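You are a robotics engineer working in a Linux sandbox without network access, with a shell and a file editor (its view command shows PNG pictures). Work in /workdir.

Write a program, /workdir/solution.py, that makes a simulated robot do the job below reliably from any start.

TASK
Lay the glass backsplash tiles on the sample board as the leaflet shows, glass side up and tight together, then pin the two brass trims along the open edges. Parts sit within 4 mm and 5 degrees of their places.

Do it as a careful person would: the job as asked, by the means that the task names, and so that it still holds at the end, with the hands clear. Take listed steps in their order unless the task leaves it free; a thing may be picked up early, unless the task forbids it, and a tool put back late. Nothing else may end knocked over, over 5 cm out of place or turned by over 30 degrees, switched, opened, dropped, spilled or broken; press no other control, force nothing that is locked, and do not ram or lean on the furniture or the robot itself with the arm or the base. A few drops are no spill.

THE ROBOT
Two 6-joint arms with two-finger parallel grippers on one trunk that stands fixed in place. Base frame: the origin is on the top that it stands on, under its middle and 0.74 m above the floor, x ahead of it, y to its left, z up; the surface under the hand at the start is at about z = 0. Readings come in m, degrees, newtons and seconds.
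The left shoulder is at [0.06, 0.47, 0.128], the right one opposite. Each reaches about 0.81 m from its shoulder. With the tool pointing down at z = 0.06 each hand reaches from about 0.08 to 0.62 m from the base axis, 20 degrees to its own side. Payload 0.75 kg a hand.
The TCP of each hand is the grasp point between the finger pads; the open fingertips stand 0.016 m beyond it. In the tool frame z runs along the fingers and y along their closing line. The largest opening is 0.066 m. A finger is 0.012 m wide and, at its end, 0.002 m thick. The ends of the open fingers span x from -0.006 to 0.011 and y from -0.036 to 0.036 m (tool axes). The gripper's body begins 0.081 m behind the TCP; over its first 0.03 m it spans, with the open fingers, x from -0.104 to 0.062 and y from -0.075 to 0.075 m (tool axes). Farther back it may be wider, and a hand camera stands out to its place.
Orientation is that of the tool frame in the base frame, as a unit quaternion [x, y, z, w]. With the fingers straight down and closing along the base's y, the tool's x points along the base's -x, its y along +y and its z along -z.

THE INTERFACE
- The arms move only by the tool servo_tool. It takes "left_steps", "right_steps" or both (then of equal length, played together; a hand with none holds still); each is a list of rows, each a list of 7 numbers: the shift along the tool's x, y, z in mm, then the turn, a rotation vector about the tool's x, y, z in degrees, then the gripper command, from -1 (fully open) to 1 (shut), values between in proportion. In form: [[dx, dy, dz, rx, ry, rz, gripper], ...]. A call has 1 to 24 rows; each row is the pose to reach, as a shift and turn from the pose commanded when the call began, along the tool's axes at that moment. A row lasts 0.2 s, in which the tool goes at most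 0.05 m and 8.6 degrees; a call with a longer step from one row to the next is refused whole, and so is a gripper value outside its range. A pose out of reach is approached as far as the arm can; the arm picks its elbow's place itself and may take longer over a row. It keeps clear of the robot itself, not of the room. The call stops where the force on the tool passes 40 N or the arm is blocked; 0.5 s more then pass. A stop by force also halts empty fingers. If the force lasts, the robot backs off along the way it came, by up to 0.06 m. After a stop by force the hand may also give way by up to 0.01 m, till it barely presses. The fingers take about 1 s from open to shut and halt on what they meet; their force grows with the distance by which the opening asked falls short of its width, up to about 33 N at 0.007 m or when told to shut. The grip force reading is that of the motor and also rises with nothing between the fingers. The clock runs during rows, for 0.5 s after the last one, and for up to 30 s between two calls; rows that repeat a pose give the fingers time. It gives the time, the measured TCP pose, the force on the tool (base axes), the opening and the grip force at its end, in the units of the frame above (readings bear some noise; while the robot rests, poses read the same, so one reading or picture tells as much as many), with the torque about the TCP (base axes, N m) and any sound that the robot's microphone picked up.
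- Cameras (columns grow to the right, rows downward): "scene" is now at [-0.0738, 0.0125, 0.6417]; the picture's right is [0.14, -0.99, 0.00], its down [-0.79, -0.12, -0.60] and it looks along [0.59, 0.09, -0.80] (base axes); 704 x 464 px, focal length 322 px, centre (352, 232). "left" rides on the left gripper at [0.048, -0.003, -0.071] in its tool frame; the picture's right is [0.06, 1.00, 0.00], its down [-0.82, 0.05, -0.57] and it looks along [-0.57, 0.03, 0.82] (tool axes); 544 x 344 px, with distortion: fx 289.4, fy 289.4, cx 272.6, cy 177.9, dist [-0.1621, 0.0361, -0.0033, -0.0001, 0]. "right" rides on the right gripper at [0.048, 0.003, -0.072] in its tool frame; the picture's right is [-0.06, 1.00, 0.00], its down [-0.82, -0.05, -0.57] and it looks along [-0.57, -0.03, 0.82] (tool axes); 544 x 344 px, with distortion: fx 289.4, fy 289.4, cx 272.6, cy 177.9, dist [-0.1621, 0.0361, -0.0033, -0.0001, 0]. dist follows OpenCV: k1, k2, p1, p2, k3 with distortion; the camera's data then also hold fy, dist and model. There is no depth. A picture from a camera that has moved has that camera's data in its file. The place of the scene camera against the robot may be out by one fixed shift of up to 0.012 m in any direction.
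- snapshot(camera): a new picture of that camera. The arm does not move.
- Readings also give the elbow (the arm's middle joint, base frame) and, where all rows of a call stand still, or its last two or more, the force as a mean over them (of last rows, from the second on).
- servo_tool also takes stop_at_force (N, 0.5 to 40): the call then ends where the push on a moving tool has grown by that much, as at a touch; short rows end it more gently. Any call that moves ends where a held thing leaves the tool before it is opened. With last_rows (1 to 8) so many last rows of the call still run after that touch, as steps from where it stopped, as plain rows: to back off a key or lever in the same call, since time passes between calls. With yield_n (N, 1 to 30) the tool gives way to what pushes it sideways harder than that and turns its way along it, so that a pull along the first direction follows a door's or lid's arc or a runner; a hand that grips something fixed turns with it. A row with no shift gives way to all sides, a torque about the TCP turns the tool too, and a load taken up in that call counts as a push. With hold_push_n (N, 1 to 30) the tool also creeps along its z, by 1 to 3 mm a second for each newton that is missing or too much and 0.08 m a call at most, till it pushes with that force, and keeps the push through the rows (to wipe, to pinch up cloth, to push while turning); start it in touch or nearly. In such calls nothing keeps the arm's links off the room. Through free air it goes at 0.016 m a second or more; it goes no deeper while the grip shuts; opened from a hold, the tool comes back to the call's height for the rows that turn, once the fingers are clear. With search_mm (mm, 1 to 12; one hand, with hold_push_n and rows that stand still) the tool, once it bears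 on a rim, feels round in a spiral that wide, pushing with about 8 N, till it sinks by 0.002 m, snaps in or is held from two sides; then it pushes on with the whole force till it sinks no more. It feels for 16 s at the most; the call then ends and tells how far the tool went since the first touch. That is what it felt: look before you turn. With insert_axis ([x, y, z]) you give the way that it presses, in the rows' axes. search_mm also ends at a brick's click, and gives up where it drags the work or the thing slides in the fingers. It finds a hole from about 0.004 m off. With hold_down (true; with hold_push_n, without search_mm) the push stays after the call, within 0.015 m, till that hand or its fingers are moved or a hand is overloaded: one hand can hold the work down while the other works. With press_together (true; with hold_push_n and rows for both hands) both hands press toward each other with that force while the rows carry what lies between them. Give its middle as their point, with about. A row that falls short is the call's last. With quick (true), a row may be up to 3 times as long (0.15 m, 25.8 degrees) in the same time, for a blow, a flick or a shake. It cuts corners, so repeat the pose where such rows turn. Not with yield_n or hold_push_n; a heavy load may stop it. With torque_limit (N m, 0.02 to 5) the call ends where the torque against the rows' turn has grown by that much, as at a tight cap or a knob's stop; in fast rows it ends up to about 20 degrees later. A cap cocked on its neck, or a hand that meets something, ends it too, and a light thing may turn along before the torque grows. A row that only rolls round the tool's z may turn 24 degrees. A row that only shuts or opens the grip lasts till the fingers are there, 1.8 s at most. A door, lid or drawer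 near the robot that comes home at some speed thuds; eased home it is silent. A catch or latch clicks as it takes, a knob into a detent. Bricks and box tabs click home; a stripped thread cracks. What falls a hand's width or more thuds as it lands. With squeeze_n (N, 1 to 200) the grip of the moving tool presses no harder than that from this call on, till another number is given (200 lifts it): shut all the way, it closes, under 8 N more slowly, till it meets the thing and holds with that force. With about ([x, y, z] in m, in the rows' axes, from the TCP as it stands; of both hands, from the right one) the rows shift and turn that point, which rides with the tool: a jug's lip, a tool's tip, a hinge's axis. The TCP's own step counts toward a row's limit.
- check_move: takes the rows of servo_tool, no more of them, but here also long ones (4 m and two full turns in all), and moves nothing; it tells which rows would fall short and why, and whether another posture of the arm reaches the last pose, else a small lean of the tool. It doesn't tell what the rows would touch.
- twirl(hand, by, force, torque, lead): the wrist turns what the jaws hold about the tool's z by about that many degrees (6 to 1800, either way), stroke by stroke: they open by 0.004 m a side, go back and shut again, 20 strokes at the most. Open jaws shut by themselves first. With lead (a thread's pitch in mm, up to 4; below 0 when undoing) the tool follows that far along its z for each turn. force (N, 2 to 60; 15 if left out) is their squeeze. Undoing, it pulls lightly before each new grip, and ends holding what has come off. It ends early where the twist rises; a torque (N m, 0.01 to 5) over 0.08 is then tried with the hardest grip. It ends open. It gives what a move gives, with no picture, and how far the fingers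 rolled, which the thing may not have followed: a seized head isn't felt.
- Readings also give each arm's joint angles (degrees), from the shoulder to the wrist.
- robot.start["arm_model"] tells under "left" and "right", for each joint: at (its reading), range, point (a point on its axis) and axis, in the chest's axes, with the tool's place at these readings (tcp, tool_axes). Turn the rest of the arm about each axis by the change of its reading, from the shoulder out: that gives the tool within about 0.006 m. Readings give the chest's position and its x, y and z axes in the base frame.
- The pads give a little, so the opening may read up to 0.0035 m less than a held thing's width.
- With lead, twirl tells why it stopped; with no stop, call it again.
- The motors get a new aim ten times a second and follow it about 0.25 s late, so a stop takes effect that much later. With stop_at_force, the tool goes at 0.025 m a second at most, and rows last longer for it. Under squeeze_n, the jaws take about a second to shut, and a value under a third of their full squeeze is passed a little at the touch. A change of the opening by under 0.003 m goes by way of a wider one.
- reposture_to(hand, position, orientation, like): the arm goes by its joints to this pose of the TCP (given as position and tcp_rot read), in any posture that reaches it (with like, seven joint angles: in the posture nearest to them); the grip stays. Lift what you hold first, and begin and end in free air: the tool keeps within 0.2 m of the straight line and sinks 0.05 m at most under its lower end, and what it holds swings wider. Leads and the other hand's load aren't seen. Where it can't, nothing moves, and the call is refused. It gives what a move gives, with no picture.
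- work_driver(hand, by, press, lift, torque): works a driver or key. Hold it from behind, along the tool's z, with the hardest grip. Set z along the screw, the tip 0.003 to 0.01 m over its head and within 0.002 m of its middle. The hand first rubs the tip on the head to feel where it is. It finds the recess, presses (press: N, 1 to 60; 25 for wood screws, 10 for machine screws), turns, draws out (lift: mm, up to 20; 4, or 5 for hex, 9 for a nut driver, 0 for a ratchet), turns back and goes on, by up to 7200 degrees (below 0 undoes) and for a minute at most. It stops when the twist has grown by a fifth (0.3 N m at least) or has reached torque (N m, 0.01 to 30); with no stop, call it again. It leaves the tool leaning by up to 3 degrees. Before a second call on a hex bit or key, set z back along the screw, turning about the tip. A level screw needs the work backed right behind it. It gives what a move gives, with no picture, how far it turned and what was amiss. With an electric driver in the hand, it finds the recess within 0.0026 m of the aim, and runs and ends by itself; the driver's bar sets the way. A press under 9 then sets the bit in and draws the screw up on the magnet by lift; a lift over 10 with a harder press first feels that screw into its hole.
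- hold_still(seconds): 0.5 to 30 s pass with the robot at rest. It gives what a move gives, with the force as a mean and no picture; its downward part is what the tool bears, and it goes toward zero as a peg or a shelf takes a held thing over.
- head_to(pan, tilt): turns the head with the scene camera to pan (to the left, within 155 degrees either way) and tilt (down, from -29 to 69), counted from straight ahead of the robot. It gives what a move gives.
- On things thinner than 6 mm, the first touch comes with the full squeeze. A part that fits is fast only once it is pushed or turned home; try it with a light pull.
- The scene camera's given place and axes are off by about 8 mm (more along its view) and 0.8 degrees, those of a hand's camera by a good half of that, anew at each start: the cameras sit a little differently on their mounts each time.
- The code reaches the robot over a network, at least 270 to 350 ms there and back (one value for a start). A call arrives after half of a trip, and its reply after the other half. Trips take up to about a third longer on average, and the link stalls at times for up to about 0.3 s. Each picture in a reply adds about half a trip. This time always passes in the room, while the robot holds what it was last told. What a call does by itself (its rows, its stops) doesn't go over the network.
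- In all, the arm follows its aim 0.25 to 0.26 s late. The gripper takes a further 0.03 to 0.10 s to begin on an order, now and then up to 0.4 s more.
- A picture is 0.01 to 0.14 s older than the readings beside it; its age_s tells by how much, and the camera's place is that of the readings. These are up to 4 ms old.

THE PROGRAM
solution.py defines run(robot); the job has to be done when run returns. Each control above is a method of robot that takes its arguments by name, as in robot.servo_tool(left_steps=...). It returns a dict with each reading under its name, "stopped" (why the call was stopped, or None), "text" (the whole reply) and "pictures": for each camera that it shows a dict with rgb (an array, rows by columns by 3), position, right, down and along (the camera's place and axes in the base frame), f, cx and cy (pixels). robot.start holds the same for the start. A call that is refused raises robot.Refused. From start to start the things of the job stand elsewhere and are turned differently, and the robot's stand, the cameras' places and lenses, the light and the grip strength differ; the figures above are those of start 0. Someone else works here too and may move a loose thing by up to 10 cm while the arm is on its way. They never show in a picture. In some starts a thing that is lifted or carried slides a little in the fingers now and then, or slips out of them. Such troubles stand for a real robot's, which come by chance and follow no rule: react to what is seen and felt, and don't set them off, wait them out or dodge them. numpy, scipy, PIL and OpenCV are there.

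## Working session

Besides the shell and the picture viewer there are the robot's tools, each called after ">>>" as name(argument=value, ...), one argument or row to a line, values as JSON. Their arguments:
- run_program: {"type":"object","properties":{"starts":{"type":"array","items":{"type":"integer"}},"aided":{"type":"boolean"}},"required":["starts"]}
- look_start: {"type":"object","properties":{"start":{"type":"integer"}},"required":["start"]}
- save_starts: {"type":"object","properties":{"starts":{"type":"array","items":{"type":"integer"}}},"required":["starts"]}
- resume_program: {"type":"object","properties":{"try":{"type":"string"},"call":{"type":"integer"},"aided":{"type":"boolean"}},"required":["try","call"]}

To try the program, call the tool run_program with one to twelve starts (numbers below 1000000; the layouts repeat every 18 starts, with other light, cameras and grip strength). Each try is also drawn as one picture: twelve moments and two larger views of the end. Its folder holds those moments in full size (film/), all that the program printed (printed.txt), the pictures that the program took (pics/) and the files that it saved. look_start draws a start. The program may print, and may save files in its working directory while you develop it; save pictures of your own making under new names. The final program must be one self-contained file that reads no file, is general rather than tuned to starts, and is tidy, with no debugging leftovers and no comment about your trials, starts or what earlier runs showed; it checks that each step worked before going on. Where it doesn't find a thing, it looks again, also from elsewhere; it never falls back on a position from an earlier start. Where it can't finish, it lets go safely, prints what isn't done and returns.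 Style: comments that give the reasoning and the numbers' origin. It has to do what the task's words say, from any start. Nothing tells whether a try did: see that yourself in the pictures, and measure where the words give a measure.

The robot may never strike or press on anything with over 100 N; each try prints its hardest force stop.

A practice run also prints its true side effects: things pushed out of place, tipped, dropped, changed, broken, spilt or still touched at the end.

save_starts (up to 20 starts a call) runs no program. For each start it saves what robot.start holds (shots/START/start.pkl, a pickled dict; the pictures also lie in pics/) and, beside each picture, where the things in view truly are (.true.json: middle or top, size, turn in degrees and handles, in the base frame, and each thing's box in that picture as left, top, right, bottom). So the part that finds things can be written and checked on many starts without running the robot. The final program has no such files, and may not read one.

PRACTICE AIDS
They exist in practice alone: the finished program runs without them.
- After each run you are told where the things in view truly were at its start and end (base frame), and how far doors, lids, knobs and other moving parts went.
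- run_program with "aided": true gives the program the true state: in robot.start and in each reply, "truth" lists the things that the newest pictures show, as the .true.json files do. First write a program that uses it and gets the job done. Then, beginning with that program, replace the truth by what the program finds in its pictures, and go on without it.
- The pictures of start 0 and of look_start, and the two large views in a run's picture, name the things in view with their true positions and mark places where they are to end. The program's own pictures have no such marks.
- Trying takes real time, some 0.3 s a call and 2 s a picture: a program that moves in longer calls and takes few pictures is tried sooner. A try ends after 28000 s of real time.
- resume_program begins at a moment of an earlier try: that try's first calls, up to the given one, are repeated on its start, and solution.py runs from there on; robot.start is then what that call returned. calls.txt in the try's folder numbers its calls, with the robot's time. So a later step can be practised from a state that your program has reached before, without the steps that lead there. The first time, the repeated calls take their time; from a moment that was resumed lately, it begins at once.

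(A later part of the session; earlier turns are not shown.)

```bash
cd /workdir; cat dev/ttum.py
```

```text
# ttum.py: replays look_for's pictures after drops and checks what is found against the truth
exec(open('/workdir/dev/t.py').read())
K={k.name:k for k in TILE_KINDS+TRIM_KINDS}
def case(run,first,name,force=False):
    L=newlog(run);P=L['pics'];idx=[]
    for i in range(first,len(P)):
        if P[i]['where'].endswith('look_for>look'): idx.append(i)
        elif idx: break
    s=[s for s in L['saves'] if s['n']<P[first]['n']][-1]
    j=Job.__new__(Job);j.room=Room();j.room.leaflet=s['leaflet'];j.board=Thing(P[idx[0]]['board'],LEFT_OVER);j.laid=[(sum(ROWS,[])+TRIMS)[i] for i in s['laid']];j.loose=[];j.lost={}
    for d in s['loose']:
        p=Part(K[d['kind']],d['pose'],d['covariance']);p.__dict__.update({**d,'kind':p.kind});j.loose.append(p)
    h=P[first-1]['hand'][:3,3];taken=min((p for p in j.loose if p.kind.name==name),key=lambda p:math.dist(p.pose[:3,3],h),default=None)
    if taken and math.dist(taken.pose[:2,3],h[:2])<.03: j.loose.remove(taken)
    cast=None if 'cast' in P[idx[0]] else None
    pics=iter([getpic(L,i) for i in idx]);j.views=lambda *a,**k:[(None,None)]*len(idx);j.look=lambda *a:next(pics);j.locate_board=lambda:None
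    place=next((d['hand'][:3,3] for d in L.get('drops',[]) if d['pic']==first),P[idx[0]]['hand'][:3,3])
    t0=time.time();j.look_for(K[name],place);A=[p for p in j.loose if p.astray and p.kind.name==name]
    T=[t for i in idx for t in P[i]['truth'] if t['name']==name]
    out='none'
    if A and T:
        p=A[-1];t=min(T,key=lambda t:math.dist(t['centre'],p.pose[:3,3]));out='err %s tilt %.0f (true %s) rank %s'%(np.round((p.pose[:3,3]-t['centre'])*1e3),math.acos(p.pose[2,2])/DEG,t['tilt'],np.round(p.rank,1))
    print(run,first,name,len(idx),'pics',out,'%.0fs'%(time.time()-t0),flush=True);return j,L
if __name__=='__main__':
    for a in (('022_start3',50,'blue mosaic strip'),('025_start2',44,'green half tile'),('025_start7',154,'teal half tile'),('025_start5',64,'blue mosaic strip'),('025_start1',27,'green tile')): case(*a)
```

```bash
cd /workdir; cat src/p1_geometry.py src/p3_arm.py
```

```text
import contextlib
import functools
import itertools
import math
import re
from collections import Counter, namedtuple

import cv2
import numpy as np
from scipy.spatial.transform import Rotation

MM = 0.001
DEG = math.pi / 180


# ---------------------------------------------------------------------------
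# Poses: 4 x 4 matrices in metres
# ---------------------------------------------------------------------------

def shift(x=0.0, y=0.0, z=0.0):
    pose = np.eye(4)
    pose[:3, 3] = x, y, z
    return pose


def turn(axis, angle):
    """A turn about x (0), y (1) or z (2)."""
    i, j = (axis + 1) % 3, (axis + 2) % 3
    pose = np.eye(4)
    pose[i, i] = pose[j, j] = math.cos(angle)
    pose[j, i] = math.sin(angle)
    pose[i, j] = -pose[j, i]
    return pose


def inverse(pose):
    back = np.eye(4)
    back[:3, :3] = pose[:3, :3].T
    back[:3, 3] = -pose[:3, :3].T @ pose[:3, 3]
    return back


def apply(pose, points):
    return np.asarray(points) @ pose[:3, :3].T + pose[:3, 3]


def to_pose(step):
    """The pose of a step, which is a shift followed by a rotation vector."""
    pose = shift(*step[:3])
    pose[:3, :3] = Rotation.from_rotvec(step[3:]).as_matrix()
    return pose


def to_step(pose):
    return np.r_[pose[:3, 3], Rotation.from_matrix(pose[:3, :3]).as_rotvec()]


def frame(axes, origin):
    """A pose from rounded axes (as columns), made exactly square."""
    u, _, v = np.linalg.svd(axes)
    pose = shift(*origin)
    pose[:3, :3] = u @ v
    return pose


def adjoint(pose):
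    """Carries a small step from the axes of a pose to those of its parent."""
    axes = pose[:3, :3]
    return np.block([[axes, np.cross(pose[:3, 3], axes.T).T], [np.zeros((3, 3)), axes]])


def spread(*sigmas):
    """The covariance of a step from (mm, degrees) or from six such figures."""
    sigmas = np.repeat(sigmas, 6 // len(sigmas))
    return np.diag((sigmas * np.repeat([MM, DEG], 3)) ** 2)


def heading(pose):
    return math.atan2(pose[1, 0], pose[0, 0])


def level(pose):
    """The same place and heading, without any tilt."""
    return shift(*pose[:3, 3]) @ turn(2, heading(pose))


def wrap(angle):
    return (angle + math.pi) % (2 * math.pi) - math.pi


def distance(a, b):
    return float(np.linalg.norm(a[:3, 3] - b[:3, 3]))


def ramp(value, zero, one):
    return np.clip((value - zero) / (one - zero), 0, 1)


# ---------------------------------------------------------------------------
# The things of the job. Sizes were measured in hand-camera pictures.
# ---------------------------------------------------------------------------

Box = namedtuple("Box", "low high colour")
Kind = namedtuple("Kind", "name size colour")


def box_mm(low, high, colour):
    return Box(np.array(low) * MM, np.array(high) * MM, colour)


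def kind_mm(name, size, colour):
    return Kind(name, tuple(length * MM for length in size), colour)


# The board's frame lies in the middle of its top face, x to the right and y
# upward as the leaflet draws it, with the fixed brass rails at left and top.
SLAB = box_mm((-155, -122.5, -20), (155, 122.5, 0), "grey")
RAILS = [box_mm((-147, -72.5, 0), (-135, 114.5, 14), "brass"),
         box_mm((-147, 102.5, 0), (127, 114.5, 14), "brass")]
CORNER = np.array([-135, 102.5]) * MM
BOARD_TOP = 20 * MM
HOLES = np.array([(-122, -79), (90, -79), (121.5, -60), (121.5, 77)]) * MM
HOLE_RADIUS = 3.15 * MM
TRAY = box_mm((-160, -120, -14), (160, 120, 0), "tray")

# A part's frame lies in its middle, x along it and z toward its show side.
GREEN = kind_mm("green tile", (100, 50, 8), "green")
GREEN_HALF = kind_mm("green half tile", (50, 50, 8), "green")
WHITE = kind_mm("white tile", (100, 50, 8), "white")
WHITE_HALF = kind_mm("white half tile", (50, 50, 8), "white")
TEAL = kind_mm("teal tile", (100, 50, 8), "teal")
TEAL_HALF = kind_mm("teal half tile", (50, 50, 8), "teal")
MOSAIC = kind_mm("blue mosaic strip", (125, 25, 8), "blue")
LONG_TRIM = kind_mm("long brass trim", (262, 12, 14), "brass")
SHORT_TRIM = kind_mm("short brass trim", (187, 12, 14), "brass")
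PIN_LENGTH, PIN_FROM_END = 9 * MM, 25 * MM

TILE_KINDS = [GREEN, GREEN_HALF, WHITE, WHITE_HALF, TEAL, TEAL_HALF, MOSAIC]
TRIM_KINDS = [SHORT_TRIM, LONG_TRIM]

# A kind of part and the pose on the board where one belongs.
Slot = namedtuple("Slot", "kind place")


def tile_rows(*rows):
    """Slots for rows of tiles from the top rail down, each from the left rail on."""
    slots, top = [], CORNER[1]
    for row in rows:
        # Pushed tight, each tile takes up half a millimetre less than its nominal size.
        lengths, width = np.array([kind.size[0] for kind in row]) - 0.5 * MM, row[0].size[1] - 0.5 * MM
        middles = CORNER[0] + np.cumsum(lengths) - lengths / 2
        slots.append([Slot(kind, shift(x, top - width / 2, kind.size[2] / 2)) for kind, x in zip(row, middles)])
        top -= width
    return slots


def trim_slot(kind, holes):
    x, y = holes[1] - holes[0]
    return Slot(kind, shift(*holes.mean(0), kind.size[2] / 2) @ turn(2, math.atan2(y, x)))


# Steps 2 to 5 of the leaflet lay one row each.
ROWS = tile_rows((GREEN, GREEN, GREEN_HALF), (MOSAIC, MOSAIC),
                 (WHITE_HALF, WHITE, WHITE), (GREEN, TEAL, TEAL_HALF))
# Step 6 pins both trims, in no given order. The short one goes first, for
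# then each trim has a stop just beyond its +x end: the top rail, the short trim.
TRIMS = [trim_slot(SHORT_TRIM, HOLES[2:]), trim_slot(LONG_TRIM, HOLES[:2])]


def part_box(kind):
    half = np.array(kind.size) / 2
    return Box(-half, half, kind.colour)


def slot_box(slot):
    corners = apply(slot.place, box_corners(part_box(slot.kind)))
    return Box(corners.min(0), corners.max(0), slot.kind.colour)


def pin_feet(kind):
    x = kind.size[0] / 2 - PIN_FROM_END
    return np.array([(sign * x, 0, -kind.size[2] / 2 - PIN_LENGTH) for sign in (-1, 1)])


def outline_points(length, width, spacing=12 * MM):
    """A grid of points over a rectangle in the plane z = 0."""
    x, y = (np.linspace(-side / 2, side / 2, math.ceil(side / spacing) + 1) for side in (length, width))
    return np.array([(a, b, 0) for a in x for b in y])


def box_corners(box):
    return np.array(list(itertools.product(*zip(box.low, box.high))))


def box_distance(box, points):
    """How far points lie outside a box; zero within it."""
    return np.linalg.norm(np.maximum(np.maximum(box.low - points, points - box.high), 0), axis=-1)


def same_looks(kind):
    """The turns about a part's z that leave it looking the same."""
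    count = 4 if kind.size[0] == kind.size[1] else 2
    return [turn(2, 2 * math.pi * k / count) for k in range(count)]


def face_up(pose):
    return pose[2, 2] > math.cos(45 * DEG)


def as_it_lies(kind, pose):
    """The roll about a part's length that brings z out of its uppermost face, and its kind with the sizes so rolled."""
    quarters = max(range(4), key=lambda count: (pose @ turn(0, count * math.pi / 2))[2, 2])
    length, width, thickness = kind.size
    return turn(0, quarters * math.pi / 2), kind._replace(size=(length, thickness, width)) if quarters % 2 else kind


# ---------------------------------------------------------------------------
# The arms. Link lengths are those of robot.start["arm_model"].
# ---------------------------------------------------------------------------

SIDES = {"left": -1, "right": 1}
UPPER_ARM, UPPER_ARM_BEND = math.hypot(0.06, 0.3), math.atan2(0.06, 0.3)
FOREARM, WRIST_TO_TCP = 0.3, 0.1997
# "The hand" here is the middle of the fingertips' edge, with the tool's axes.
TCP_TO_HAND = shift(4.3 * MM, 0, 16 * MM)
TIP_HALF_WIDTH = 4.9 * MM
FULL_GAP = 66 * MM
POINTING_DOWN = turn(1, math.pi)
# The joints' ranges less a margin. The elbow stays bent and the wrist folded,
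# clear of the postures in which small moves of the hand swing the joints.
JOINT_LOW = np.array([-150, -90, 32, -150, 20, -168]) * DEG
JOINT_HIGH = np.array([150, 66, 165, 150, 120, 168]) * DEG


def shoulder(side):
    return np.array([0.06, -0.47 * SIDES[side], 0.1281])


def arm_frames(side, joints):
    """The poses of the elbow, the wrist and the hand."""
    elbow = (shift(*shoulder(side)) @ turn(2, joints[0]) @ turn(1, joints[1])
             @ shift(0.06, 0, 0.3) @ turn(1, joints[2]))
    wrist = elbow @ shift(z=FOREARM) @ turn(2, joints[3]) @ turn(1, joints[4])
    return elbow, wrist, wrist @ turn(2, joints[5]) @ shift(z=WRIST_TO_TCP) @ TCP_TO_HAND


def forward(side, joints):
    return arm_frames(side, joints)[2]


def backward(side, hand):
    """The joints (elbow up) that put the hand at a pose; None out of reach."""
    x, y, z = apply(hand, -TCP_TO_HAND[:3, 3] - (0, 0, WRIST_TO_TCP)) - shoulder(side)
    out = math.hypot(x, y)
    cosine = (out * out + z * z - UPPER_ARM ** 2 - FOREARM ** 2) / (2 * UPPER_ARM * FOREARM)
    if abs(cosine) > 1:
        return None
    bend = math.acos(cosine)
    swing = math.atan2(y, x)
    lift = (math.atan2(out, z) - UPPER_ARM_BEND
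            - math.atan2(FOREARM * math.sin(bend), UPPER_ARM + FOREARM * cosine))
    elbow = bend + UPPER_ARM_BEND
    rest = turn(1, -lift - elbow) @ turn(2, -swing) @ hand
    return np.array([swing, lift, elbow, math.atan2(rest[1, 2], rest[0, 2]),
                     math.acos(max(-1.0, min(1.0, rest[2, 2]))), math.atan2(rest[2, 1], -rest[2, 0])])


def given_mount(side):
    """The camera's pose on the hand as the robot reports it."""
    s = SIDES[side]
    axes = [[-0.0598 * s, -0.8157, -0.5755], [0.9982, -0.049 * s, -0.0342 * s], [0, -0.5765, 0.8171]]
    return inverse(TCP_TO_HAND) @ frame(np.array(axes), (0.048, 0.003 * s, -0.0714))


# A finger in the hand's frame (mm), y counted outward from its inner tip.
# Three straight edges of its silhouette serve to find the camera's true mount.
FINGER_EDGES = np.array([[(4.9, -0.1, 0), (-4.9, -0.1, 0)],
                         [(-4.9, -0.1, 0), (-21.55, 4.56, -46)],
                         [(4.9, 1.82, 0), (14.1, 22.2, -46)]]) * MM
FINGER_OUTLINE = np.array([(-32, 7.5, -76), (-4.9, -0.1, 0), (4.9, -0.1, 0), (4.9, 1.8, 0),
                           (14.1, 22.2, -46), (17, 27, -58), (24, 29, -62), (26, 60, -62),
                           (-4, 80, -76)]) * MM
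# The gripper's body as the task gives it, and the wrist behind it.
HAND_BODY = box_mm((-108, -75, -150), (66, 75, -72), None)
WRIST = box_mm((-40, -40, -250), (40, 40, -150), None)


def on_finger(points, gap, sign):
    return (points + (0, gap / 2, 0)) * (1, sign, 1)


# ---------------------------------------------------------------------------
# Moving an arm
# ---------------------------------------------------------------------------

# Friction stops each joint this far short of its command, whichever way it
# goes (measured from commands and readings). At the shoulder it grows with reach.
JOINT_LAG = np.array([0.13, 0.5, 0.33, 0.12, 0.15, 0.2]) * DEG
JOINT_LAG_PER_METRE = np.array([0, 1.25, 0, 0, 0, 0]) * DEG
# The joints give like springs (N m per radian, measured by pressing on the table).
JOINT_STIFFNESS = np.array([143, 380, 380, 80, 240, 10])
ROW_SHIFT, ROW_TURN, CALL_ROWS = 49 * MM, 8.4 * DEG, 24  # the limits of servo_tool
TRAVEL_STEP, CAREFUL_STEP, SLIDE_STEP = 30 * MM, 8 * MM, 3.5 * MM  # per row of 0.2 s
SAFE_LEEWAY = 8 * DEG  # what JOINT_LOW and JOINT_HIGH leave to the real limits


class Trouble(Exception):
    """A step didn't work out."""


class OutOfTime(Exception):
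    """Trying again has gone on for too long."""


class Arm:
    """One arm. Poses are true ones: its calibration is added to what it reads."""

    def __init__(self, robot, side):
        self.robot, self.side = robot, side
        self.offsets = np.zeros(6)
        self.mount, self.cast = given_mount(side), None
        self.read(robot.start)
        self.opening = self.gap
        self.command, self.command_known = self.reading, False
        self.load = None

    def read(self, reply):
        self.reading = shift(*reply[self.side + "_position"])
        self.reading[:3, :3] = Rotation.from_quat(reply[self.side + "_tcp_rot"]).as_matrix()
        self.gap = reply[self.side + "_finger_gap"]
        self.time = reply["time_s"]

    @property
    def joints(self):
        return backward(self.side, self.reading @ TCP_TO_HAND) + self.offsets

    @property
    def hand(self):
        return forward(self.side, self.joints)

    def solve(self, hand, leeway=0.0):
        """The true joints for a pose, or None if they aren't within their ranges."""
        joints = backward(self.side, hand)
        if joints is None:
            return None
        read = joints - self.offsets
        return joints if np.all((read > JOINT_LOW - leeway) & (read < JOINT_HIGH + leeway)) else None

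    def picture(self):
        data = self.robot.snapshot(camera=self.side)["pictures"][self.side]
        # The arm settles a little after a call, so the picture's own pose is the fresher reading.
        camera = frame(np.array([data["right"], data["down"], data["along"]]).T, data["position"])
        self.reading = camera @ inverse(TCP_TO_HAND @ given_mount(self.side))
        return Picture(data, self.mount, self.hand, self.gap, self.cast)

    def line(self, start, goal, step):
        """Joints along a straight line of the hand, turning as the joints would by themselves."""
        end = self.solve(goal, SAFE_LEEWAY / 2)
        if end is None:
            raise Trouble(f"the {self.side} arm can't reach {np.round(goal[:3, 3], 3)}")
        begin = forward(self.side, start)
        count = math.ceil(max(distance(begin, goal) / step, np.abs(end - start).max() / (6 * DEG), 1))
        swung, straight = np.linspace(start, end, count + 1)[1:], []
        for joints, place in zip(swung, np.linspace(begin[:3, 3], goal[:3, 3], count + 1)[1:]):
            pose = forward(self.side, joints)
            pose[:3, 3] = place
            straight.append(self.solve(pose, SAFE_LEEWAY))
        return list(swung) if any(joints is None for joints in straight) else straight

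    def give(self, joints, force):
        """How far beyond the joints their command must lie for the hand to push with a force."""
        place = forward(self.side, joints)[:3, 3]
        levers = [(forward(self.side, joints + 1e-6 * step)[:3, 3] - place) / 1e-6 for step in np.eye(6)]
        return np.array(levers) @ force / JOINT_STIFFNESS

    def move(self, *legs, pressing=False, force=None, **options):
        """Plays legs in order, each a pose to travel to, a (pose, step) pair or a new opening.

        With a force, the hand ends by pushing with it. Merely aiming beyond a stop
        would push askew, as the arm is four times softer sideways than along its reach.
        """
        legs = [(leg, TRAVEL_STEP) if isinstance(leg, np.ndarray) else leg for leg in legs]
        joints, rows = self.joints, []
        for leg, following in zip(legs, legs[1:] + [None]):
            if not isinstance(leg, tuple):
                self.opening = leg
                rows.append((rows[-1][0] if rows else self.command, leg))
                continue
            goal, step = leg
            lag = JOINT_LAG + JOINT_LAG_PER_METRE * np.linalg.norm(goal[:3, 3] - shoulder(self.side))
            for ahead in self.line(joints, goal, step):
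                lead = lag * np.clip((ahead - joints) / (0.04 * DEG), -1, 1)
                rows.append((self._tool(ahead + lead), self.opening))
                joints = ahead
            if following is None and force is not None:
                rows += [(self._tool(joints + lead + share * self.give(joints, force)), self.opening) for share in (0.35, 0.7, 1, 1)]
            elif not isinstance(following, tuple) or following[1] < step:
                # The joints need 0.4 s to catch up. Then the command falls back
                # to where they are, or they would slowly creep on toward it.
                rows += [rows[-1]] * 2 + [(self._tool(joints), self.opening)]
        stopped = self.play(rows, **options)
        if stopped:
            raise Trouble(f"the {self.side} arm {stopped}")
        if not pressing and force is None:
            # The robot doesn't tell its command, but in free air the reading now shows it.
            drift = to_step(inverse(self.command) @ self.reading)
            self.command = self.command @ to_pose(drift * (0.6 if self.command_known else 1))
            self.command_known = True

    def wipe(self, goal, force):
        """Slides the fingertips to a goal, pushing down with a force whatever the height does. Five still rows find the touch."""
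        self.move(*[self.opening] * 5, (goal, SLIDE_STEP), pressing=True, hold_push_n=force)
        self.command, self.command_known = self.reading, False

    def reach(self, goal, within):
        """Corrects what a move has left of its error. A degree counts as 1.7 mm."""
        for _ in range(3):
            if np.linalg.norm(to_step(inverse(self.hand) @ goal) * np.repeat([1, 0.1], 3)) > within:
                self.move(goal)

    @property
    def holding(self):
        """The pads give, so the gap reads up to 3.5 mm less than what they hold."""
        return self.load is not None and -5 * MM < self.gap - self.load.width < 2.5 * MM

    def _tool(self, joints):
        return forward(self.side, joints - self.offsets) @ inverse(TCP_TO_HAND)

    def _steps(self, rows):
        """(tool pose, opening) rows as the robot takes them."""
        return {self.side + "_steps": [(to_step(inverse(self.command) @ pose) / np.repeat([MM, DEG], 3)).round(3).tolist()
                                       + [float(np.clip(1 - 2 * opening / FULL_GAP, -1, 1))] for pose, opening in rows]}

    def allowed(self, hands):
        """Asks the robot how many of some poses it would let the open hand pass through, counted from the first."""
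        path = [self.solve(hand, SAFE_LEEWAY) for hand in hands]
        path = list(itertools.takewhile(lambda joints: joints is not None, path))
        # A first row half way there keeps each turn under half a circle.
        rows = [(self._tool(joints), FULL_GAP) for joints in [(self.joints + path[0]) / 2] + path]
        short = re.search(r"fall short: row ([\d, ]+)", self.robot.check_move(**self._steps(rows))["text"])
        numbers = [int(number) for number in re.findall(r"\d+", short[1])] if short else []
        return min([number - 2 for number in numbers if number > 1] + [len(path)])

    def play(self, rows, **options):
        """Sends (tool pose, opening) rows, split as the robot's limits ask. Returns why it stopped short, or None."""
        fine, last = [], self.command
        for pose, opening in rows:
            step = to_step(inverse(last) @ pose)
            count = math.ceil(max(np.linalg.norm(step[:3]) / ROW_SHIFT, np.linalg.norm(step[3:]) / ROW_TURN, 1))
            fine += [(last @ to_pose(step * (k + 1) / count), opening) for k in range(count)]
            last = pose
        for first in range(0, len(fine), CALL_ROWS):
            chunk = fine[first:first + CALL_ROWS]
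            try:
                reply = self.robot.servo_tool(**self._steps(chunk), **options)
            except self.robot.Refused as refusal:
                return f"was refused a move: {refusal}"
            self.read(reply)
            self.command, self.opening = chunk[-1]
            if reply["stopped"] or "out of reach" in reply["text"]:
                self.command, self.command_known = self.reading, False
                return reply["stopped"] or "fell short of its goal"
        return None
```

```bash
cd /workdir; cat src/p2_vision.py
```

```text
# ---------------------------------------------------------------------------
# Pictures
# ---------------------------------------------------------------------------

# Hues are log(R/G) and log(B/G), counted from the board's grey.
WOOD_HUE, TRAY_HUE = (0.14, -0.22), (-0.19, 0.11)
USUAL_CAST, CAST_SIGMA = np.array([0.06, -0.08]), 0.07
WOOD_OVER_GREY = 0.22  # the table is this much brighter than board and trays (log)
EDGE_NOISE = 0.35  # px, what is left of blur and bloom along a whole edge


class Picture:
    """A hand camera's picture, with the camera's pose and what the fingers hide."""

    def __init__(self, data, mount, hand, gap, cast=None):
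        self.data, self.mount, self.gap = data, mount, gap
        self.camera = hand @ mount
        self.hand = hand
        self.rgb = cv2.GaussianBlur(data["rgb"].astype(np.float32), (0, 0), 0.6)
        self.size = np.array(self.rgb.shape[1::-1])
        self.free = self._free_of_fingers()
        logs = np.log(self.rgb + 5)
        self.hues, self.light = logs[..., [0, 2]] - logs[..., [1]], logs[..., 1]
        self.usable = (self.free > 0) & (self.rgb.max(2) < 250) & (self.rgb.max(2) > 50)
        self.colours = self._colours(guess_cast(self.hues[self.usable]) if cast is None else cast)

    def project(self, points):
        """Pixels of points in the camera's frame; far outside if out of view."""
        depth = np.maximum(points[..., 2], 1e-3)
        x, y = points[..., 0] / depth, points[..., 1] / depth
        # The lens model holds out to the picture's corners, a slope of about 1.4.
        squeeze = np.minimum(1, 1.9 / np.maximum(np.hypot(x, y), 1e-9))
        x, y = x * squeeze, y * squeeze
        k1, k2, p1, p2, k3 = self.data["dist"]
        r2 = x * x + y * y
        gain = 1 + r2 * (k1 + r2 * (k2 + r2 * k3))
        return np.stack([self.data["f"] * (x * gain + 2 * p1 * x * y + p2 * (r2 + 2 * x * x)) + self.data["cx"],
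                         self.data["fy"] * (y * gain + 2 * p2 * x * y + p1 * (r2 + 2 * y * y)) + self.data["cy"]], -1)

    def pixels(self, points):
        """Pixels of points in the base frame."""
        return self.project(apply(inverse(self.camera), points))

    def shows(self, pixels):
        return sample(self.free, pixels) > 0.99

    def hues_at(self, points):
        """The hues at those of some points that show and are well exposed."""
        pixels = self.pixels(points)
        return sample(self.hues, pixels)[sample(self.usable.astype(np.float32), pixels) > 0.99]

    def _free_of_fingers(self):
        hidden = np.zeros(self.rgb.shape[:2], np.uint8)
        for sign in (1, -1):
            corners = on_finger(FINGER_OUTLINE, self.gap, sign)
            ring = np.linspace(corners, np.roll(corners, -1, 0), 12, axis=1).reshape(-1, 3)
            cv2.fillPoly(hidden, [np.round(self.project(apply(inverse(self.mount), ring))).astype(np.int32)], 1)
        hidden[[0, -1]] = hidden[:, [0, -1]] = 1
        return 1 - cv2.dilate(hidden, np.ones((7, 7), np.uint8)).astype(np.float32)

    def _colours(self, cast):
        """For each material, a map from 0 to 1 of how much a pixel looks like it."""
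        (a, b), light, usable = np.moveaxis(self.hues - cast, 2, 0), self.light, self.usable

        def near(hue, within):
            return ramp(np.hypot(a - hue[0], b - hue[1]), 2 * within, within)

        grey, wood, tray = near((0, 0), 0.06), near(WOOD_HUE, 0.07), near(TRAY_HUE, 0.07)
        # White glass has the board's hue too, so grey counts little toward the plain brightness.
        plain = np.r_[light[(grey > 0.9) & usable][::3], light[(tray > 0.9) & usable],
                      light[(wood > 0.9) & (self.free > 0)] - WOOD_OVER_GREY]
        light = light - (np.median(plain) if len(plain) > 500 else math.log(150))
        glare = ramp(self.rgb.min(2), 215, 245)
        white = np.maximum(near((-0.02, 0.01), 0.08) * ramp(light, 0.05, 0.35), glare)
        # Where the blue channel is at the camera's limit, blue glass turns a pale cyan.
        clipped = ramp(self.rgb[..., 2], 238, 248) * ramp(b, 0, 0.06) * (1 - glare)
        blue = np.maximum(ramp(b, 0.17, 0.25), clipped) * ramp(a, -0.03, -0.1)
        yellow = ramp(-b - 0.9 * a, 0.14, 0.26) * ramp(a, -0.14, -0.08)
        # Brass pales on its way to glare: red and green reach the camera's limit first.
        shine = np.maximum(ramp(light, 0.38, 0.5), ramp(self.rgb[..., :2].min(2), 218, 238)) * ramp(a, -0.2, -0.14) * ramp(b, 0.2, 0.12)
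        return {"grey": grey * ramp(light, -0.9, -0.6) * ramp(light, 0.5, 0.3),
                "wood": wood,
                "tray": tray,
                "green": ramp(-a - b, 0.1, 0.22) * ramp(a, -0.02, -0.07) * ramp(b, -0.02, -0.08) * ramp(a, -0.4, -0.3),
                "teal": ramp(-a - 1.5 * np.abs(b - 0.02), 0.18, 0.32),
                "blue": blue,
                "dark blue": blue * ramp(a + b, 0.0, 0.07),
                "light blue": blue * ramp(a + b, 0.09, 0.02),
                "white": white,
                "backing": np.maximum(white, 0.8 * grey),
                "glare": glare,
                "brass": np.minimum(yellow + glare + shine, 1),
                "dark": ramp(light, -0.25, -0.6)}


def sample(image, pixels):
    """Values of an image between its pixels; zero outside it."""
    pixels = np.asarray(pixels, np.float32)
    rows = pixels.reshape(-1, pixels.shape[-2] if pixels.ndim > 1 else 1, 2)
    values = cv2.remap(image, rows, None, cv2.INTER_LINEAR, borderMode=cv2.BORDER_CONSTANT)
    return values.reshape(pixels.shape[:-1] + image.shape[2:])


def guess_cast(hues):
    """The tint of light and camera, till it is measured: the offset that best explains the three large surfaces."""
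    counts = np.histogram2d(*hues.T, bins=121, range=[(-0.605, 0.605)] * 2)[0]
    density = cv2.GaussianBlur(counts.astype(np.float32), (0, 0), 2.0)
    score = sum(np.roll(density, (-round(100 * da), -round(100 * db)), (0, 1)) * weight
                for (da, db), weight in (((0, 0), 1.0), (WOOD_HUE, 0.7), (TRAY_HUE, 1.0)))
    offsets = np.stack(np.mgrid[-60:61, -60:61], -1) / 100
    score = (score + 1e-6) * np.exp(-0.5 * np.sum(((offsets - USUAL_CAST) / CAST_SIGMA) ** 2, -1))
    return offsets[np.unravel_index(score.argmax(), score.shape)].astype(np.float32)


# ---------------------------------------------------------------------------
# Fitting known shapes to the edges in a picture
# ---------------------------------------------------------------------------

# Points along one edge, its direction, a point on its inner side, the material
# on that side, and whether that side is brighter (1), darker (-1) or either (0).
Edge = namedtuple("Edge", "points direction inner colour brighter")
Fit = namedtuple("Fit", "pose covariance support seen")


def straight_edge(start, end, inner, colour, brighter=0):
    length = np.linalg.norm(end - start)
    count = max(3, round(length / (4 * MM)))
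    places = (np.arange(count)[:, None] + 1) / (count + 1)
    return Edge(start + places * (end - start), (end - start) / length, inner, colour, brighter)


def box_edges(box, eye, top_only=False):
    """The edges of a box's silhouette as seen from eye, or those of its top face."""
    bounds, edges = np.array([box.low, box.high]), []
    faces = np.array([eye < box.low, eye > box.high])
    for along, i, j in itertools.product(range(3), (0, 1), (0, 1)):
        first, second = [axis for axis in range(3) if axis != along]
        if not (along < 2 and j == 1 if top_only else faces[i, first] != faces[j, second]):
            continue
        start, end = bounds.copy()
        start[first] = end[first] = bounds[i, first]
        start[second] = end[second] = bounds[j, second]
        inner = bounds.mean(0)
        if top_only:
            inner[2] = box.high[2]
        edges.append(straight_edge(start, end, inner, box.colour))
    return edges


def hole_edges():
    angles = np.arange(8) * math.pi / 4
    ring = np.c_[np.cos(angles), np.sin(angles), 0 * angles]
    return [Edge(np.r_[hole, 0] + HOLE_RADIUS * ring, np.cross((0, 0, 1), ring), np.r_[hole, 0], "dark", -1)
            for hole in HOLES]


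def behind(box, points, eye, margin):
    """Which points a box, grown by margin, hides from eye."""
    rays = eye - points
    rays[np.abs(rays) < 1e-9] = 1e-9
    near, far = (box.low - margin - points) / rays, (box.high + margin - points) / rays
    return np.maximum(near, far).min(1) > np.maximum(np.minimum(near, far).max(1), 0)


class Shape:
    """Boxes, and maybe further edges, that move together."""

    def __init__(self, boxes, fixed_edges=(), plain=()):
        self.boxes, self.fixed_edges, self.plain = list(boxes), list(fixed_edges), list(plain)

    def edges(self, eye):
        """The edges that show from eye, which is given in the shape's own frame."""
        edges = [(edge, None) for edge in self.fixed_edges]
        edges += [(edge, box) for box in self.boxes for edge in box_edges(box, eye)]
        shown = []
        for edge, owner in edges:
            keep = np.ones(len(edge.points), bool)
            for box in self.boxes + self.plain:
                if box is not owner:
                    keep &= ~behind(box, edge.points, eye, 0.7 * MM)
            shown.append((edge, keep))
        return shown


class Outline:
    """A shape's edge points as they fall in a picture at one pose."""

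    def __init__(self, picture, shape, pose, covers=()):
        local = inverse(picture.camera) @ pose
        shown = shape.edges(inverse(local)[:3, 3])

        def gather(field):
            return np.concatenate([np.broadcast_to(getattr(edge, field), edge.points.shape) for edge, _ in shown])

        points, keep = gather("points"), np.concatenate([keep for _, keep in shown])
        which = np.repeat(np.arange(len(shown)), [len(keep) for _, keep in shown])
        for box, place in covers:
            keep &= ~behind(box, apply(inverse(place) @ pose, points), apply(inverse(place), picture.camera[:3, 3]), 2 * MM)
        pixels = picture.project(apply(local, points))
        keep &= picture.shows(pixels)
        self.points, self.pixels, self.which = points[keep], pixels[keep], which[keep]
        self.edges, self.picture = [edge for edge, _ in shown], picture
        along = picture.project(apply(local, self.points + 1e-4 * gather("direction")[keep])) - self.pixels
        inward = picture.project(apply(local, self.points + 1e-3 * (gather("inner")[keep] - self.points))) - self.pixels
        self.spacing = np.linalg.norm(along, axis=1) * 40  # px between neighbouring points
        self.along = along / np.maximum(np.linalg.norm(along, axis=1, keepdims=True), 1e-12)
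        across = self.along[:, ::-1] * (1, -1)
        self.outward = across * np.where(np.sum(across * inward, 1) > 0, -1, 1)[:, None]
        # How far each point moves outward in the picture for a step of the shape.
        moved = [picture.project(apply(local @ to_pose(1e-5 * step), self.points)) for step in np.eye(6)]
        self.slopes = np.sum((np.array(moved) - self.pixels) * self.outward, -1).T / 1e-5

    def strengths(self, reach):
        """How much it looks like this edge, from reach px inside to reach px outside."""
        offsets = np.arange(-reach - 2, reach + 3)
        pixels = self.pixels[:, None] + offsets[:, None] * self.outward[:, None]
        profile = sum(sample(self.picture.rgb, pixels + k * self.along[:, None]) for k in (-1.5, 0, 1.5)) / 3
        change = profile[:, 1:-3] - profile[:, 3:-1]
        contrast = np.linalg.norm(change, axis=2)
        likeness = np.ones_like(contrast)
        for index in np.unique(self.which):
            edge, rows = self.edges[index], self.which == index
            if edge.colour:
                inside = sample(self.picture.colours[edge.colour], pixels[rows])
                likeness[rows] = 0.25 + 0.55 * inside[:, :-4] + 0.2 * np.maximum(inside[:, :-4] - inside[:, 4:], 0)
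            contrast[rows] *= edge.brighter * change[rows].sum(2) >= 0
        peak = np.ones_like(contrast, bool)
        peak[:, [0, -1]] = False
        peak[:, 1:-1] = (contrast[:, 1:-1] >= contrast[:, 2:]) & (contrast[:, 1:-1] > contrast[:, :-2])
        # Grain gives contrasts up to about 10 grey levels, a real edge 30 or more.
        strength = peak * likeness * (contrast ** 2 / (contrast ** 2 + 20 ** 2)) * self.picture.shows(pixels[:, 2:-2])
        left, right = np.roll(contrast, 1, 1), np.roll(contrast, -1, 1)
        fraction = np.clip(0.5 * (left - right) / np.minimum(left - 2 * contrast + right, -1e-6), -0.5, 0.5)
        return strength, offsets[2:-2] + fraction


def likeliest_step(outline, covariance, tries=300):
    """The step that brings most of an outline onto edges.

    Each try ties a few random points to edges that are still plausible for
    them, narrowing its pose as it goes. So stray edges can't trap the fit.
    """
    slopes, rng = outline.slopes, np.random.default_rng(0)
    sigmas = np.sqrt(np.einsum("ni,ij,nj->n", slopes, covariance, slopes))
    reach = int(np.clip(3 * np.percentile(sigmas, 80), 4, 50))
    strength, offsets = outline.strengths(reach)
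    steps, spreads = np.zeros((tries, 6)), np.tile(covariance, (tries, 1, 1))
    # Short edges fix directions that long ones leave open, so they are drawn more often.
    chances = 1 / np.sqrt(np.bincount(outline.which)[outline.which])
    for _ in range(14):
        point = rng.choice(len(slopes), tries, p=chances / chances.sum())
        gain = np.einsum("tij,tj->ti", spreads, slopes[point])
        variance = np.sum(gain * slopes[point], 1) + 0.7 ** 2
        miss = offsets[point] - np.sum(steps * slopes[point], 1)[:, None]
        odds = np.cumsum(strength[point] ** 2 * np.exp(-0.25 * miss ** 2 / variance[:, None]), 1)
        drawn = rng.random(tries) * (odds[:, -1] + 0.03)
        tied = drawn < odds[:, -1]
        miss = miss[np.arange(tries), (odds > drawn[:, None]).argmax(1)]
        steps += gain * (tied * miss / variance)[:, None]
        spreads -= gain[:, :, None] * gain[:, None] * (tied / variance)[:, None, None]
    soft = cv2.GaussianBlur(strength.astype(np.float32), (7, 1), 1.2) * 3
    columns = np.clip(np.round(steps @ slopes.T).astype(int) + reach, 0, 2 * reach)
    weights = np.minimum(1, 12 / np.bincount(outline.which)[outline.which]) ** 0.5
    scores = soft[np.arange(len(slopes)), columns] @ weights
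    scores -= 0.25 * np.einsum("ti,ij,tj->t", steps, np.linalg.inv(covariance), steps)
    return steps[scores.argmax()]


def fit_shape(picture, shape, guess, covariance, covers=()):
    """Fits a shape near a guess, whose covariance is given in the shape's own axes.

    covers are (box, pose) pairs that may stand in front of it. The fit's support
    is the share of the outline that lies on fitting edges, seen its length in px.
    """
    pose, prior = guess, np.linalg.inv(covariance)
    outline = Outline(picture, shape, pose, covers)
    for stage in range(6):
        if len(outline.points) < 8:
            return Fit(guess, covariance, 0.0, 0.0)
        if stage < 2:
            step = likeliest_step(outline, covariance if stage == 0 else covariance / 6)
        else:
            strength, offsets = outline.strengths(4)
            best = (strength * np.exp(-0.5 * (offsets / 1.5) ** 2)).argmax(1)
            strength, miss = (values[np.arange(len(best)), best] for values in (strength, offsets))
            # The errors along one edge go together: it counts as four points at most.
            weights = strength / (1 + (miss / 0.7) ** 2) ** 2 / EDGE_NOISE ** 2
            weights *= np.minimum(1, 4 / np.bincount(outline.which)[outline.which])
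            information = prior + outline.slopes.T @ (outline.slopes * weights[:, None])
            step = np.linalg.solve(information, outline.slopes.T @ (weights * miss) - prior @ to_step(inverse(guess) @ pose))
        pose = pose @ to_pose(step)
        if stage < 5:
            outline = Outline(picture, shape, pose, covers)
    lengths = np.minimum(outline.spacing, 8)
    # From close up, the rounding of an edge spans more than a pixel.
    allowed = np.maximum(1, 0.5 * MM * np.linalg.norm(outline.slopes[:, :3], axis=1))
    support = np.sum(lengths * ramp(strength, 0.08, 0.35) * ramp(np.abs(miss) / allowed, 1.8, 1.0)) / lengths.sum()
    return Fit(pose, np.linalg.inv(information), float(support), float(lengths.sum()))


def finger_shape(gap):
    edges = []
    for sign in (1, -1):
        inner = on_finger(np.array([0, 6, -18]) * MM, gap, sign)
        edges += [straight_edge(*on_finger(ends, gap, sign), inner, None, -1) for ends in FINGER_EDGES]
    return Shape([], edges)


def bevelled(box):
    """A box as its outline shows it if its edges are rounded off."""
    return Box(box.low + 0.35 * MM, box.high - 0.35 * MM, box.colour)


def glass(box):
    """A tile's glass stands 1.7 mm back from the rim of a backing 3 mm thick."""
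    return Box(box.low + np.array([1.7, 1.7, 3]) * MM, box.high - np.array([1.7, 1.7, 0]) * MM, box.colour)


class TileShape(Shape):
    """A tile. Its whitish backing makes a part of the outline only from the side or from behind."""

    def __init__(self, kind):
        body = part_box(kind)
        boxes = [glass(body)]
        if kind == MOSAIC:
            square = glass(box_mm((-12.5, -12.5, -4), (12.5, 12.5, 4), None))
            boxes = [Box(square.low + (k * 25 * MM, 0, 0), square.high + (k * 25 * MM, 0, 0), "light blue" if k % 2 else "dark blue")
                     for k in range(-2, 3)]
        super().__init__(boxes)
        self.backed = Shape(boxes + [bevelled(Box(body.low, body.high - (0, 0, 5 * MM), "backing"))])

    def edges(self, eye):
        return super().edges(eye) if eye[2] > 0.25 * np.linalg.norm(eye) else self.backed.edges(eye)


def part_shape(kind):
    return TileShape(kind) if kind in TILE_KINDS else Shape([bevelled(part_box(kind))])


def board_shape(laid=(), with_tiles=True):
    """The board with what is laid on it. Without their own edges, tiles still hide others."""
    tiles = [slot_box(slot) for slot in laid if slot.kind in TILE_KINDS]
    bars = RAILS + [slot_box(slot) for slot in laid if slot.kind in TRIM_KINDS]
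    tops = [SLAB] + [glass(box) for box in tiles if with_tiles]
    edges = [edge for box in tops for edge in box_edges(box, np.zeros(3), top_only=True)]
    return Shape(map(bevelled, bars), edges + hole_edges(), [Box(box.low, box.high - (0, 0, MM), None) for box in tiles])


def laid_shape(slot, others):
    """A laid part, less what its neighbours hide of it."""
    corners = [apply(inverse(slot.place), box_corners(box)) for box in RAILS + [slot_box(other) for other in others]]
    return Shape(part_shape(slot.kind).boxes, plain=[Box(each.min(0), each.max(0) - (0, 0, MM), None) for each in corners])


Looks = namedtuple("Looks", "shades whole runs_on")


def looks(picture, kind, pose):
    """How much a part's top has of each colour, and whether it is seen to end, or to run on, where it should end."""
    length, width, thickness = kind.size

    def shade(colour, points):
        pixels = picture.pixels(apply(pose, points + (0, 0, thickness / 2)))
        shown = picture.shows(pixels)
        return sample(picture.colours[colour], pixels[shown]).mean() if shown.mean() > 0.3 else math.nan

    top = outline_points(length - 8 * MM, width - 8 * MM, 4 * MM)
    shades = {other.colour: np.nan_to_num(shade(other.colour, top))
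              for other in TILE_KINDS + TRIM_KINDS if other.size == kind.size}
    if "white" in shades:
        # Any glass may glare, so glare says little.
        shades["white"] -= 0.75 * np.nan_to_num(shade("glare", top))
    # Glare gives the table a part's colour too, so what lies beyond an end counts against what lies beside that.
    beyond = outline_points(6 * MM, width - 8 * MM, 3 * MM) + (length / 2 + 16 * MM, 0, -thickness / 2)
    ends = np.array([shade(kind.colour, apply(turned, beyond))
                     - min(np.nan_to_num(shade(kind.colour, apply(turned, beyond + (0, side * (width + 8 * MM), 0)))) for side in (-1, 1))
                     for turned in same_looks(kind)])
    return Looks(shades, bool(np.all(ends < 0.6)), bool(np.any(ends > 0.6)))


# ---------------------------------------------------------------------------
# Searching a picture for things whose place isn't known
# ---------------------------------------------------------------------------

WORK_AREA = np.array([(0.02, -0.75), (0.72, 0.75)])  # what the hands can reach on the table
SIGHT = 0.42  # farther from the camera, a pixel covers more than 1.5 mm


class PlanView:
    """A picture as seen from straight above, true to scale at one height."""

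    def __init__(self, picture, height, cell):
        self.picture, self.height, self.cell = picture, height, cell
        eye, ahead = picture.camera[:3, 3], picture.camera[:3, 2]
        self.middle = eye[:2] + ahead[:2] * min((eye[2] - height) / max(-ahead[2], 0.1), 0.25)
        self.half = round(0.36 / cell)
        cells = np.stack(np.mgrid[-self.half:self.half + 1, -self.half:self.half + 1][::-1], -1)
        self.points = np.dstack([self.middle + cells * cell, np.full(cells.shape[:2], height)])
        self.pixels = picture.pixels(self.points).astype(np.float32)
        near = np.linalg.norm(self.points[..., :2] - eye[:2], axis=2) < SIGHT
        inside = np.all((self.points[..., :2] > WORK_AREA[0]) & (self.points[..., :2] < WORK_AREA[1]), 2)
        self.shown = (picture.shows(self.pixels) & near & inside).astype(np.float32)

    def colour(self, name):
        return sample(self.picture.colours[name], self.pixels)

    def search(self, maps, angles, score, count):
        """The best few level poses for a pattern, as (score, pose).

        score gets a function mean(map, x, y, length, width), which gives at every
        cell the mean of a map over that rectangle in the pattern's axes, and the
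        share of the rectangle that is shown.
        """
        size, found = 2 * self.half + 1, []
        layers = np.dstack([layer * self.shown for layer in maps] + [self.shown]).astype(np.float32)
        for angle in angles:
            warp = cv2.getRotationMatrix2D((self.half, self.half), angle / DEG, 1)
            turned = cv2.split(cv2.warpAffine(layers, warp, (size, size)))

            def mean(index, x, y, length, width):
                cells = tuple(2 * int(side / self.cell / 2) + 1 for side in (length, width))
                offset = (-round(y / self.cell), -round(x / self.cell))
                total, shown = (np.roll(cv2.blur(turned[k], cells, borderType=cv2.BORDER_CONSTANT), offset, (0, 1))
                                for k in (index, -1))
                return total / (shown + 0.05), shown

            scores = score(mean).astype(np.float32)
            for _ in range(count):
                _, value, _, (column, row) = cv2.minMaxLoc(scores)
                place = (np.array([column, row]) - self.half) * self.cell
                found.append((value, shift(*self.middle, self.height) @ turn(2, angle) @ shift(*place)))
                cv2.circle(scores, (column, row), round(0.02 / self.cell), -9.0, -1)
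        best = []
        for value, pose in sorted(found, key=lambda item: -item[0]):
            if len(best) < count and all(distance(pose, other) > 0.02 or abs(wrap(heading(pose) - heading(other))) > 25 * DEG
                                         for _, other in best):
                best.append((value, pose))
        return best


def sides_mean(mean, index, length, width, gap, band):
    """A map's means in bands along the four sides of a rectangle, gap outside it."""
    x, y = length / 2 + gap + band / 2, width / 2 + gap + band / 2
    return ([mean(index, sign * x, 0, band, width) for sign in (1, -1)]
            + [mean(index, 0, sign * y, length, band) for sign in (1, -1)])


def board_guesses(picture):
    """Poses at which a grey slab shows, with brass where its rails belong."""
    plan = PlanView(picture, BOARD_TOP, 4 * MM)
    tiles = sum(plan.colour(name) for name in ("green", "teal", "blue", "white"))
    slab = np.minimum(plan.colour("grey") + 0.5 * tiles, 1)
    length, width = (SLAB.high - SLAB.low)[:2]

    def score(mean):
        inside, shown = mean(0, 0, 0, length, width)
        total = inside * ramp(shown, 0.1, 0.5)
        for outside, seen in sides_mean(mean, 0, length, width, 4 * MM, 20 * MM):
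            total += 0.25 * (0.5 - outside) * ramp(seen, 0, 0.4) * inside
        for rail in RAILS:
            brass, seen = mean(1, *(rail.low + rail.high)[:2] / 2, *((rail.high - rail.low)[:2] + 16 * MM))
            total += 0.6 * (brass - 0.1) * ramp(seen, 0, 0.4) * inside
        return total

    return [pose for _, pose in plan.search([slab, plan.colour("brass")], np.arange(0, 360, 5) * DEG, score, 4)]


def tray_guesses(picture):
    """Poses at which a tray covers much of its own colour, and little of the table's or the board's."""
    plan = PlanView(picture, -TRAY.low[2], 5 * MM)
    own = plan.colour("tray") - plan.colour("wood") - 0.5 * plan.colour("grey")
    found = plan.search([own], np.arange(0, 180, 3) * DEG, lambda mean: np.multiply(*mean(0, 0, 0, *(TRAY.high - TRAY.low)[:2])), 1)
    return [pose for value, pose in found if value > 0.05]


def part_guesses(picture, kind, height, count):
    """Poses at which a patch of a part's colour and size shows."""
    plan = PlanView(picture, height + kind.size[2] / 2, 3 * MM)
    own = plan.colour(kind.colour)
    length, width = kind.size[:2]

    def score(mean):
        # Glare hides the glass's colour in places, so it counts for a little.
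        inside, shown = mean(1, 0, 0, length - 3 * MM, width - 3 * MM)
        sides = sides_mean(mean, 0, length, width, 6 * MM, 9 * MM)
        spill = np.max([outside + 0.4 * (1 - seen) for outside, seen in sides], 0)
        return inside * ramp(shown, 0.3, 0.8) - 0.6 * spill - 0.1 * sum(outside for outside, _ in sides)

    angles = np.arange(0, 360 / len(same_looks(kind)), 4 if kind.colour == "brass" else 7.5) * DEG
    found = plan.search([own, np.maximum(own, 0.5 * plan.colour("glare"))], angles, score, count)
    return [pose @ shift(z=-kind.size[2] / 2) for value, pose in found if value > 0.2]
```

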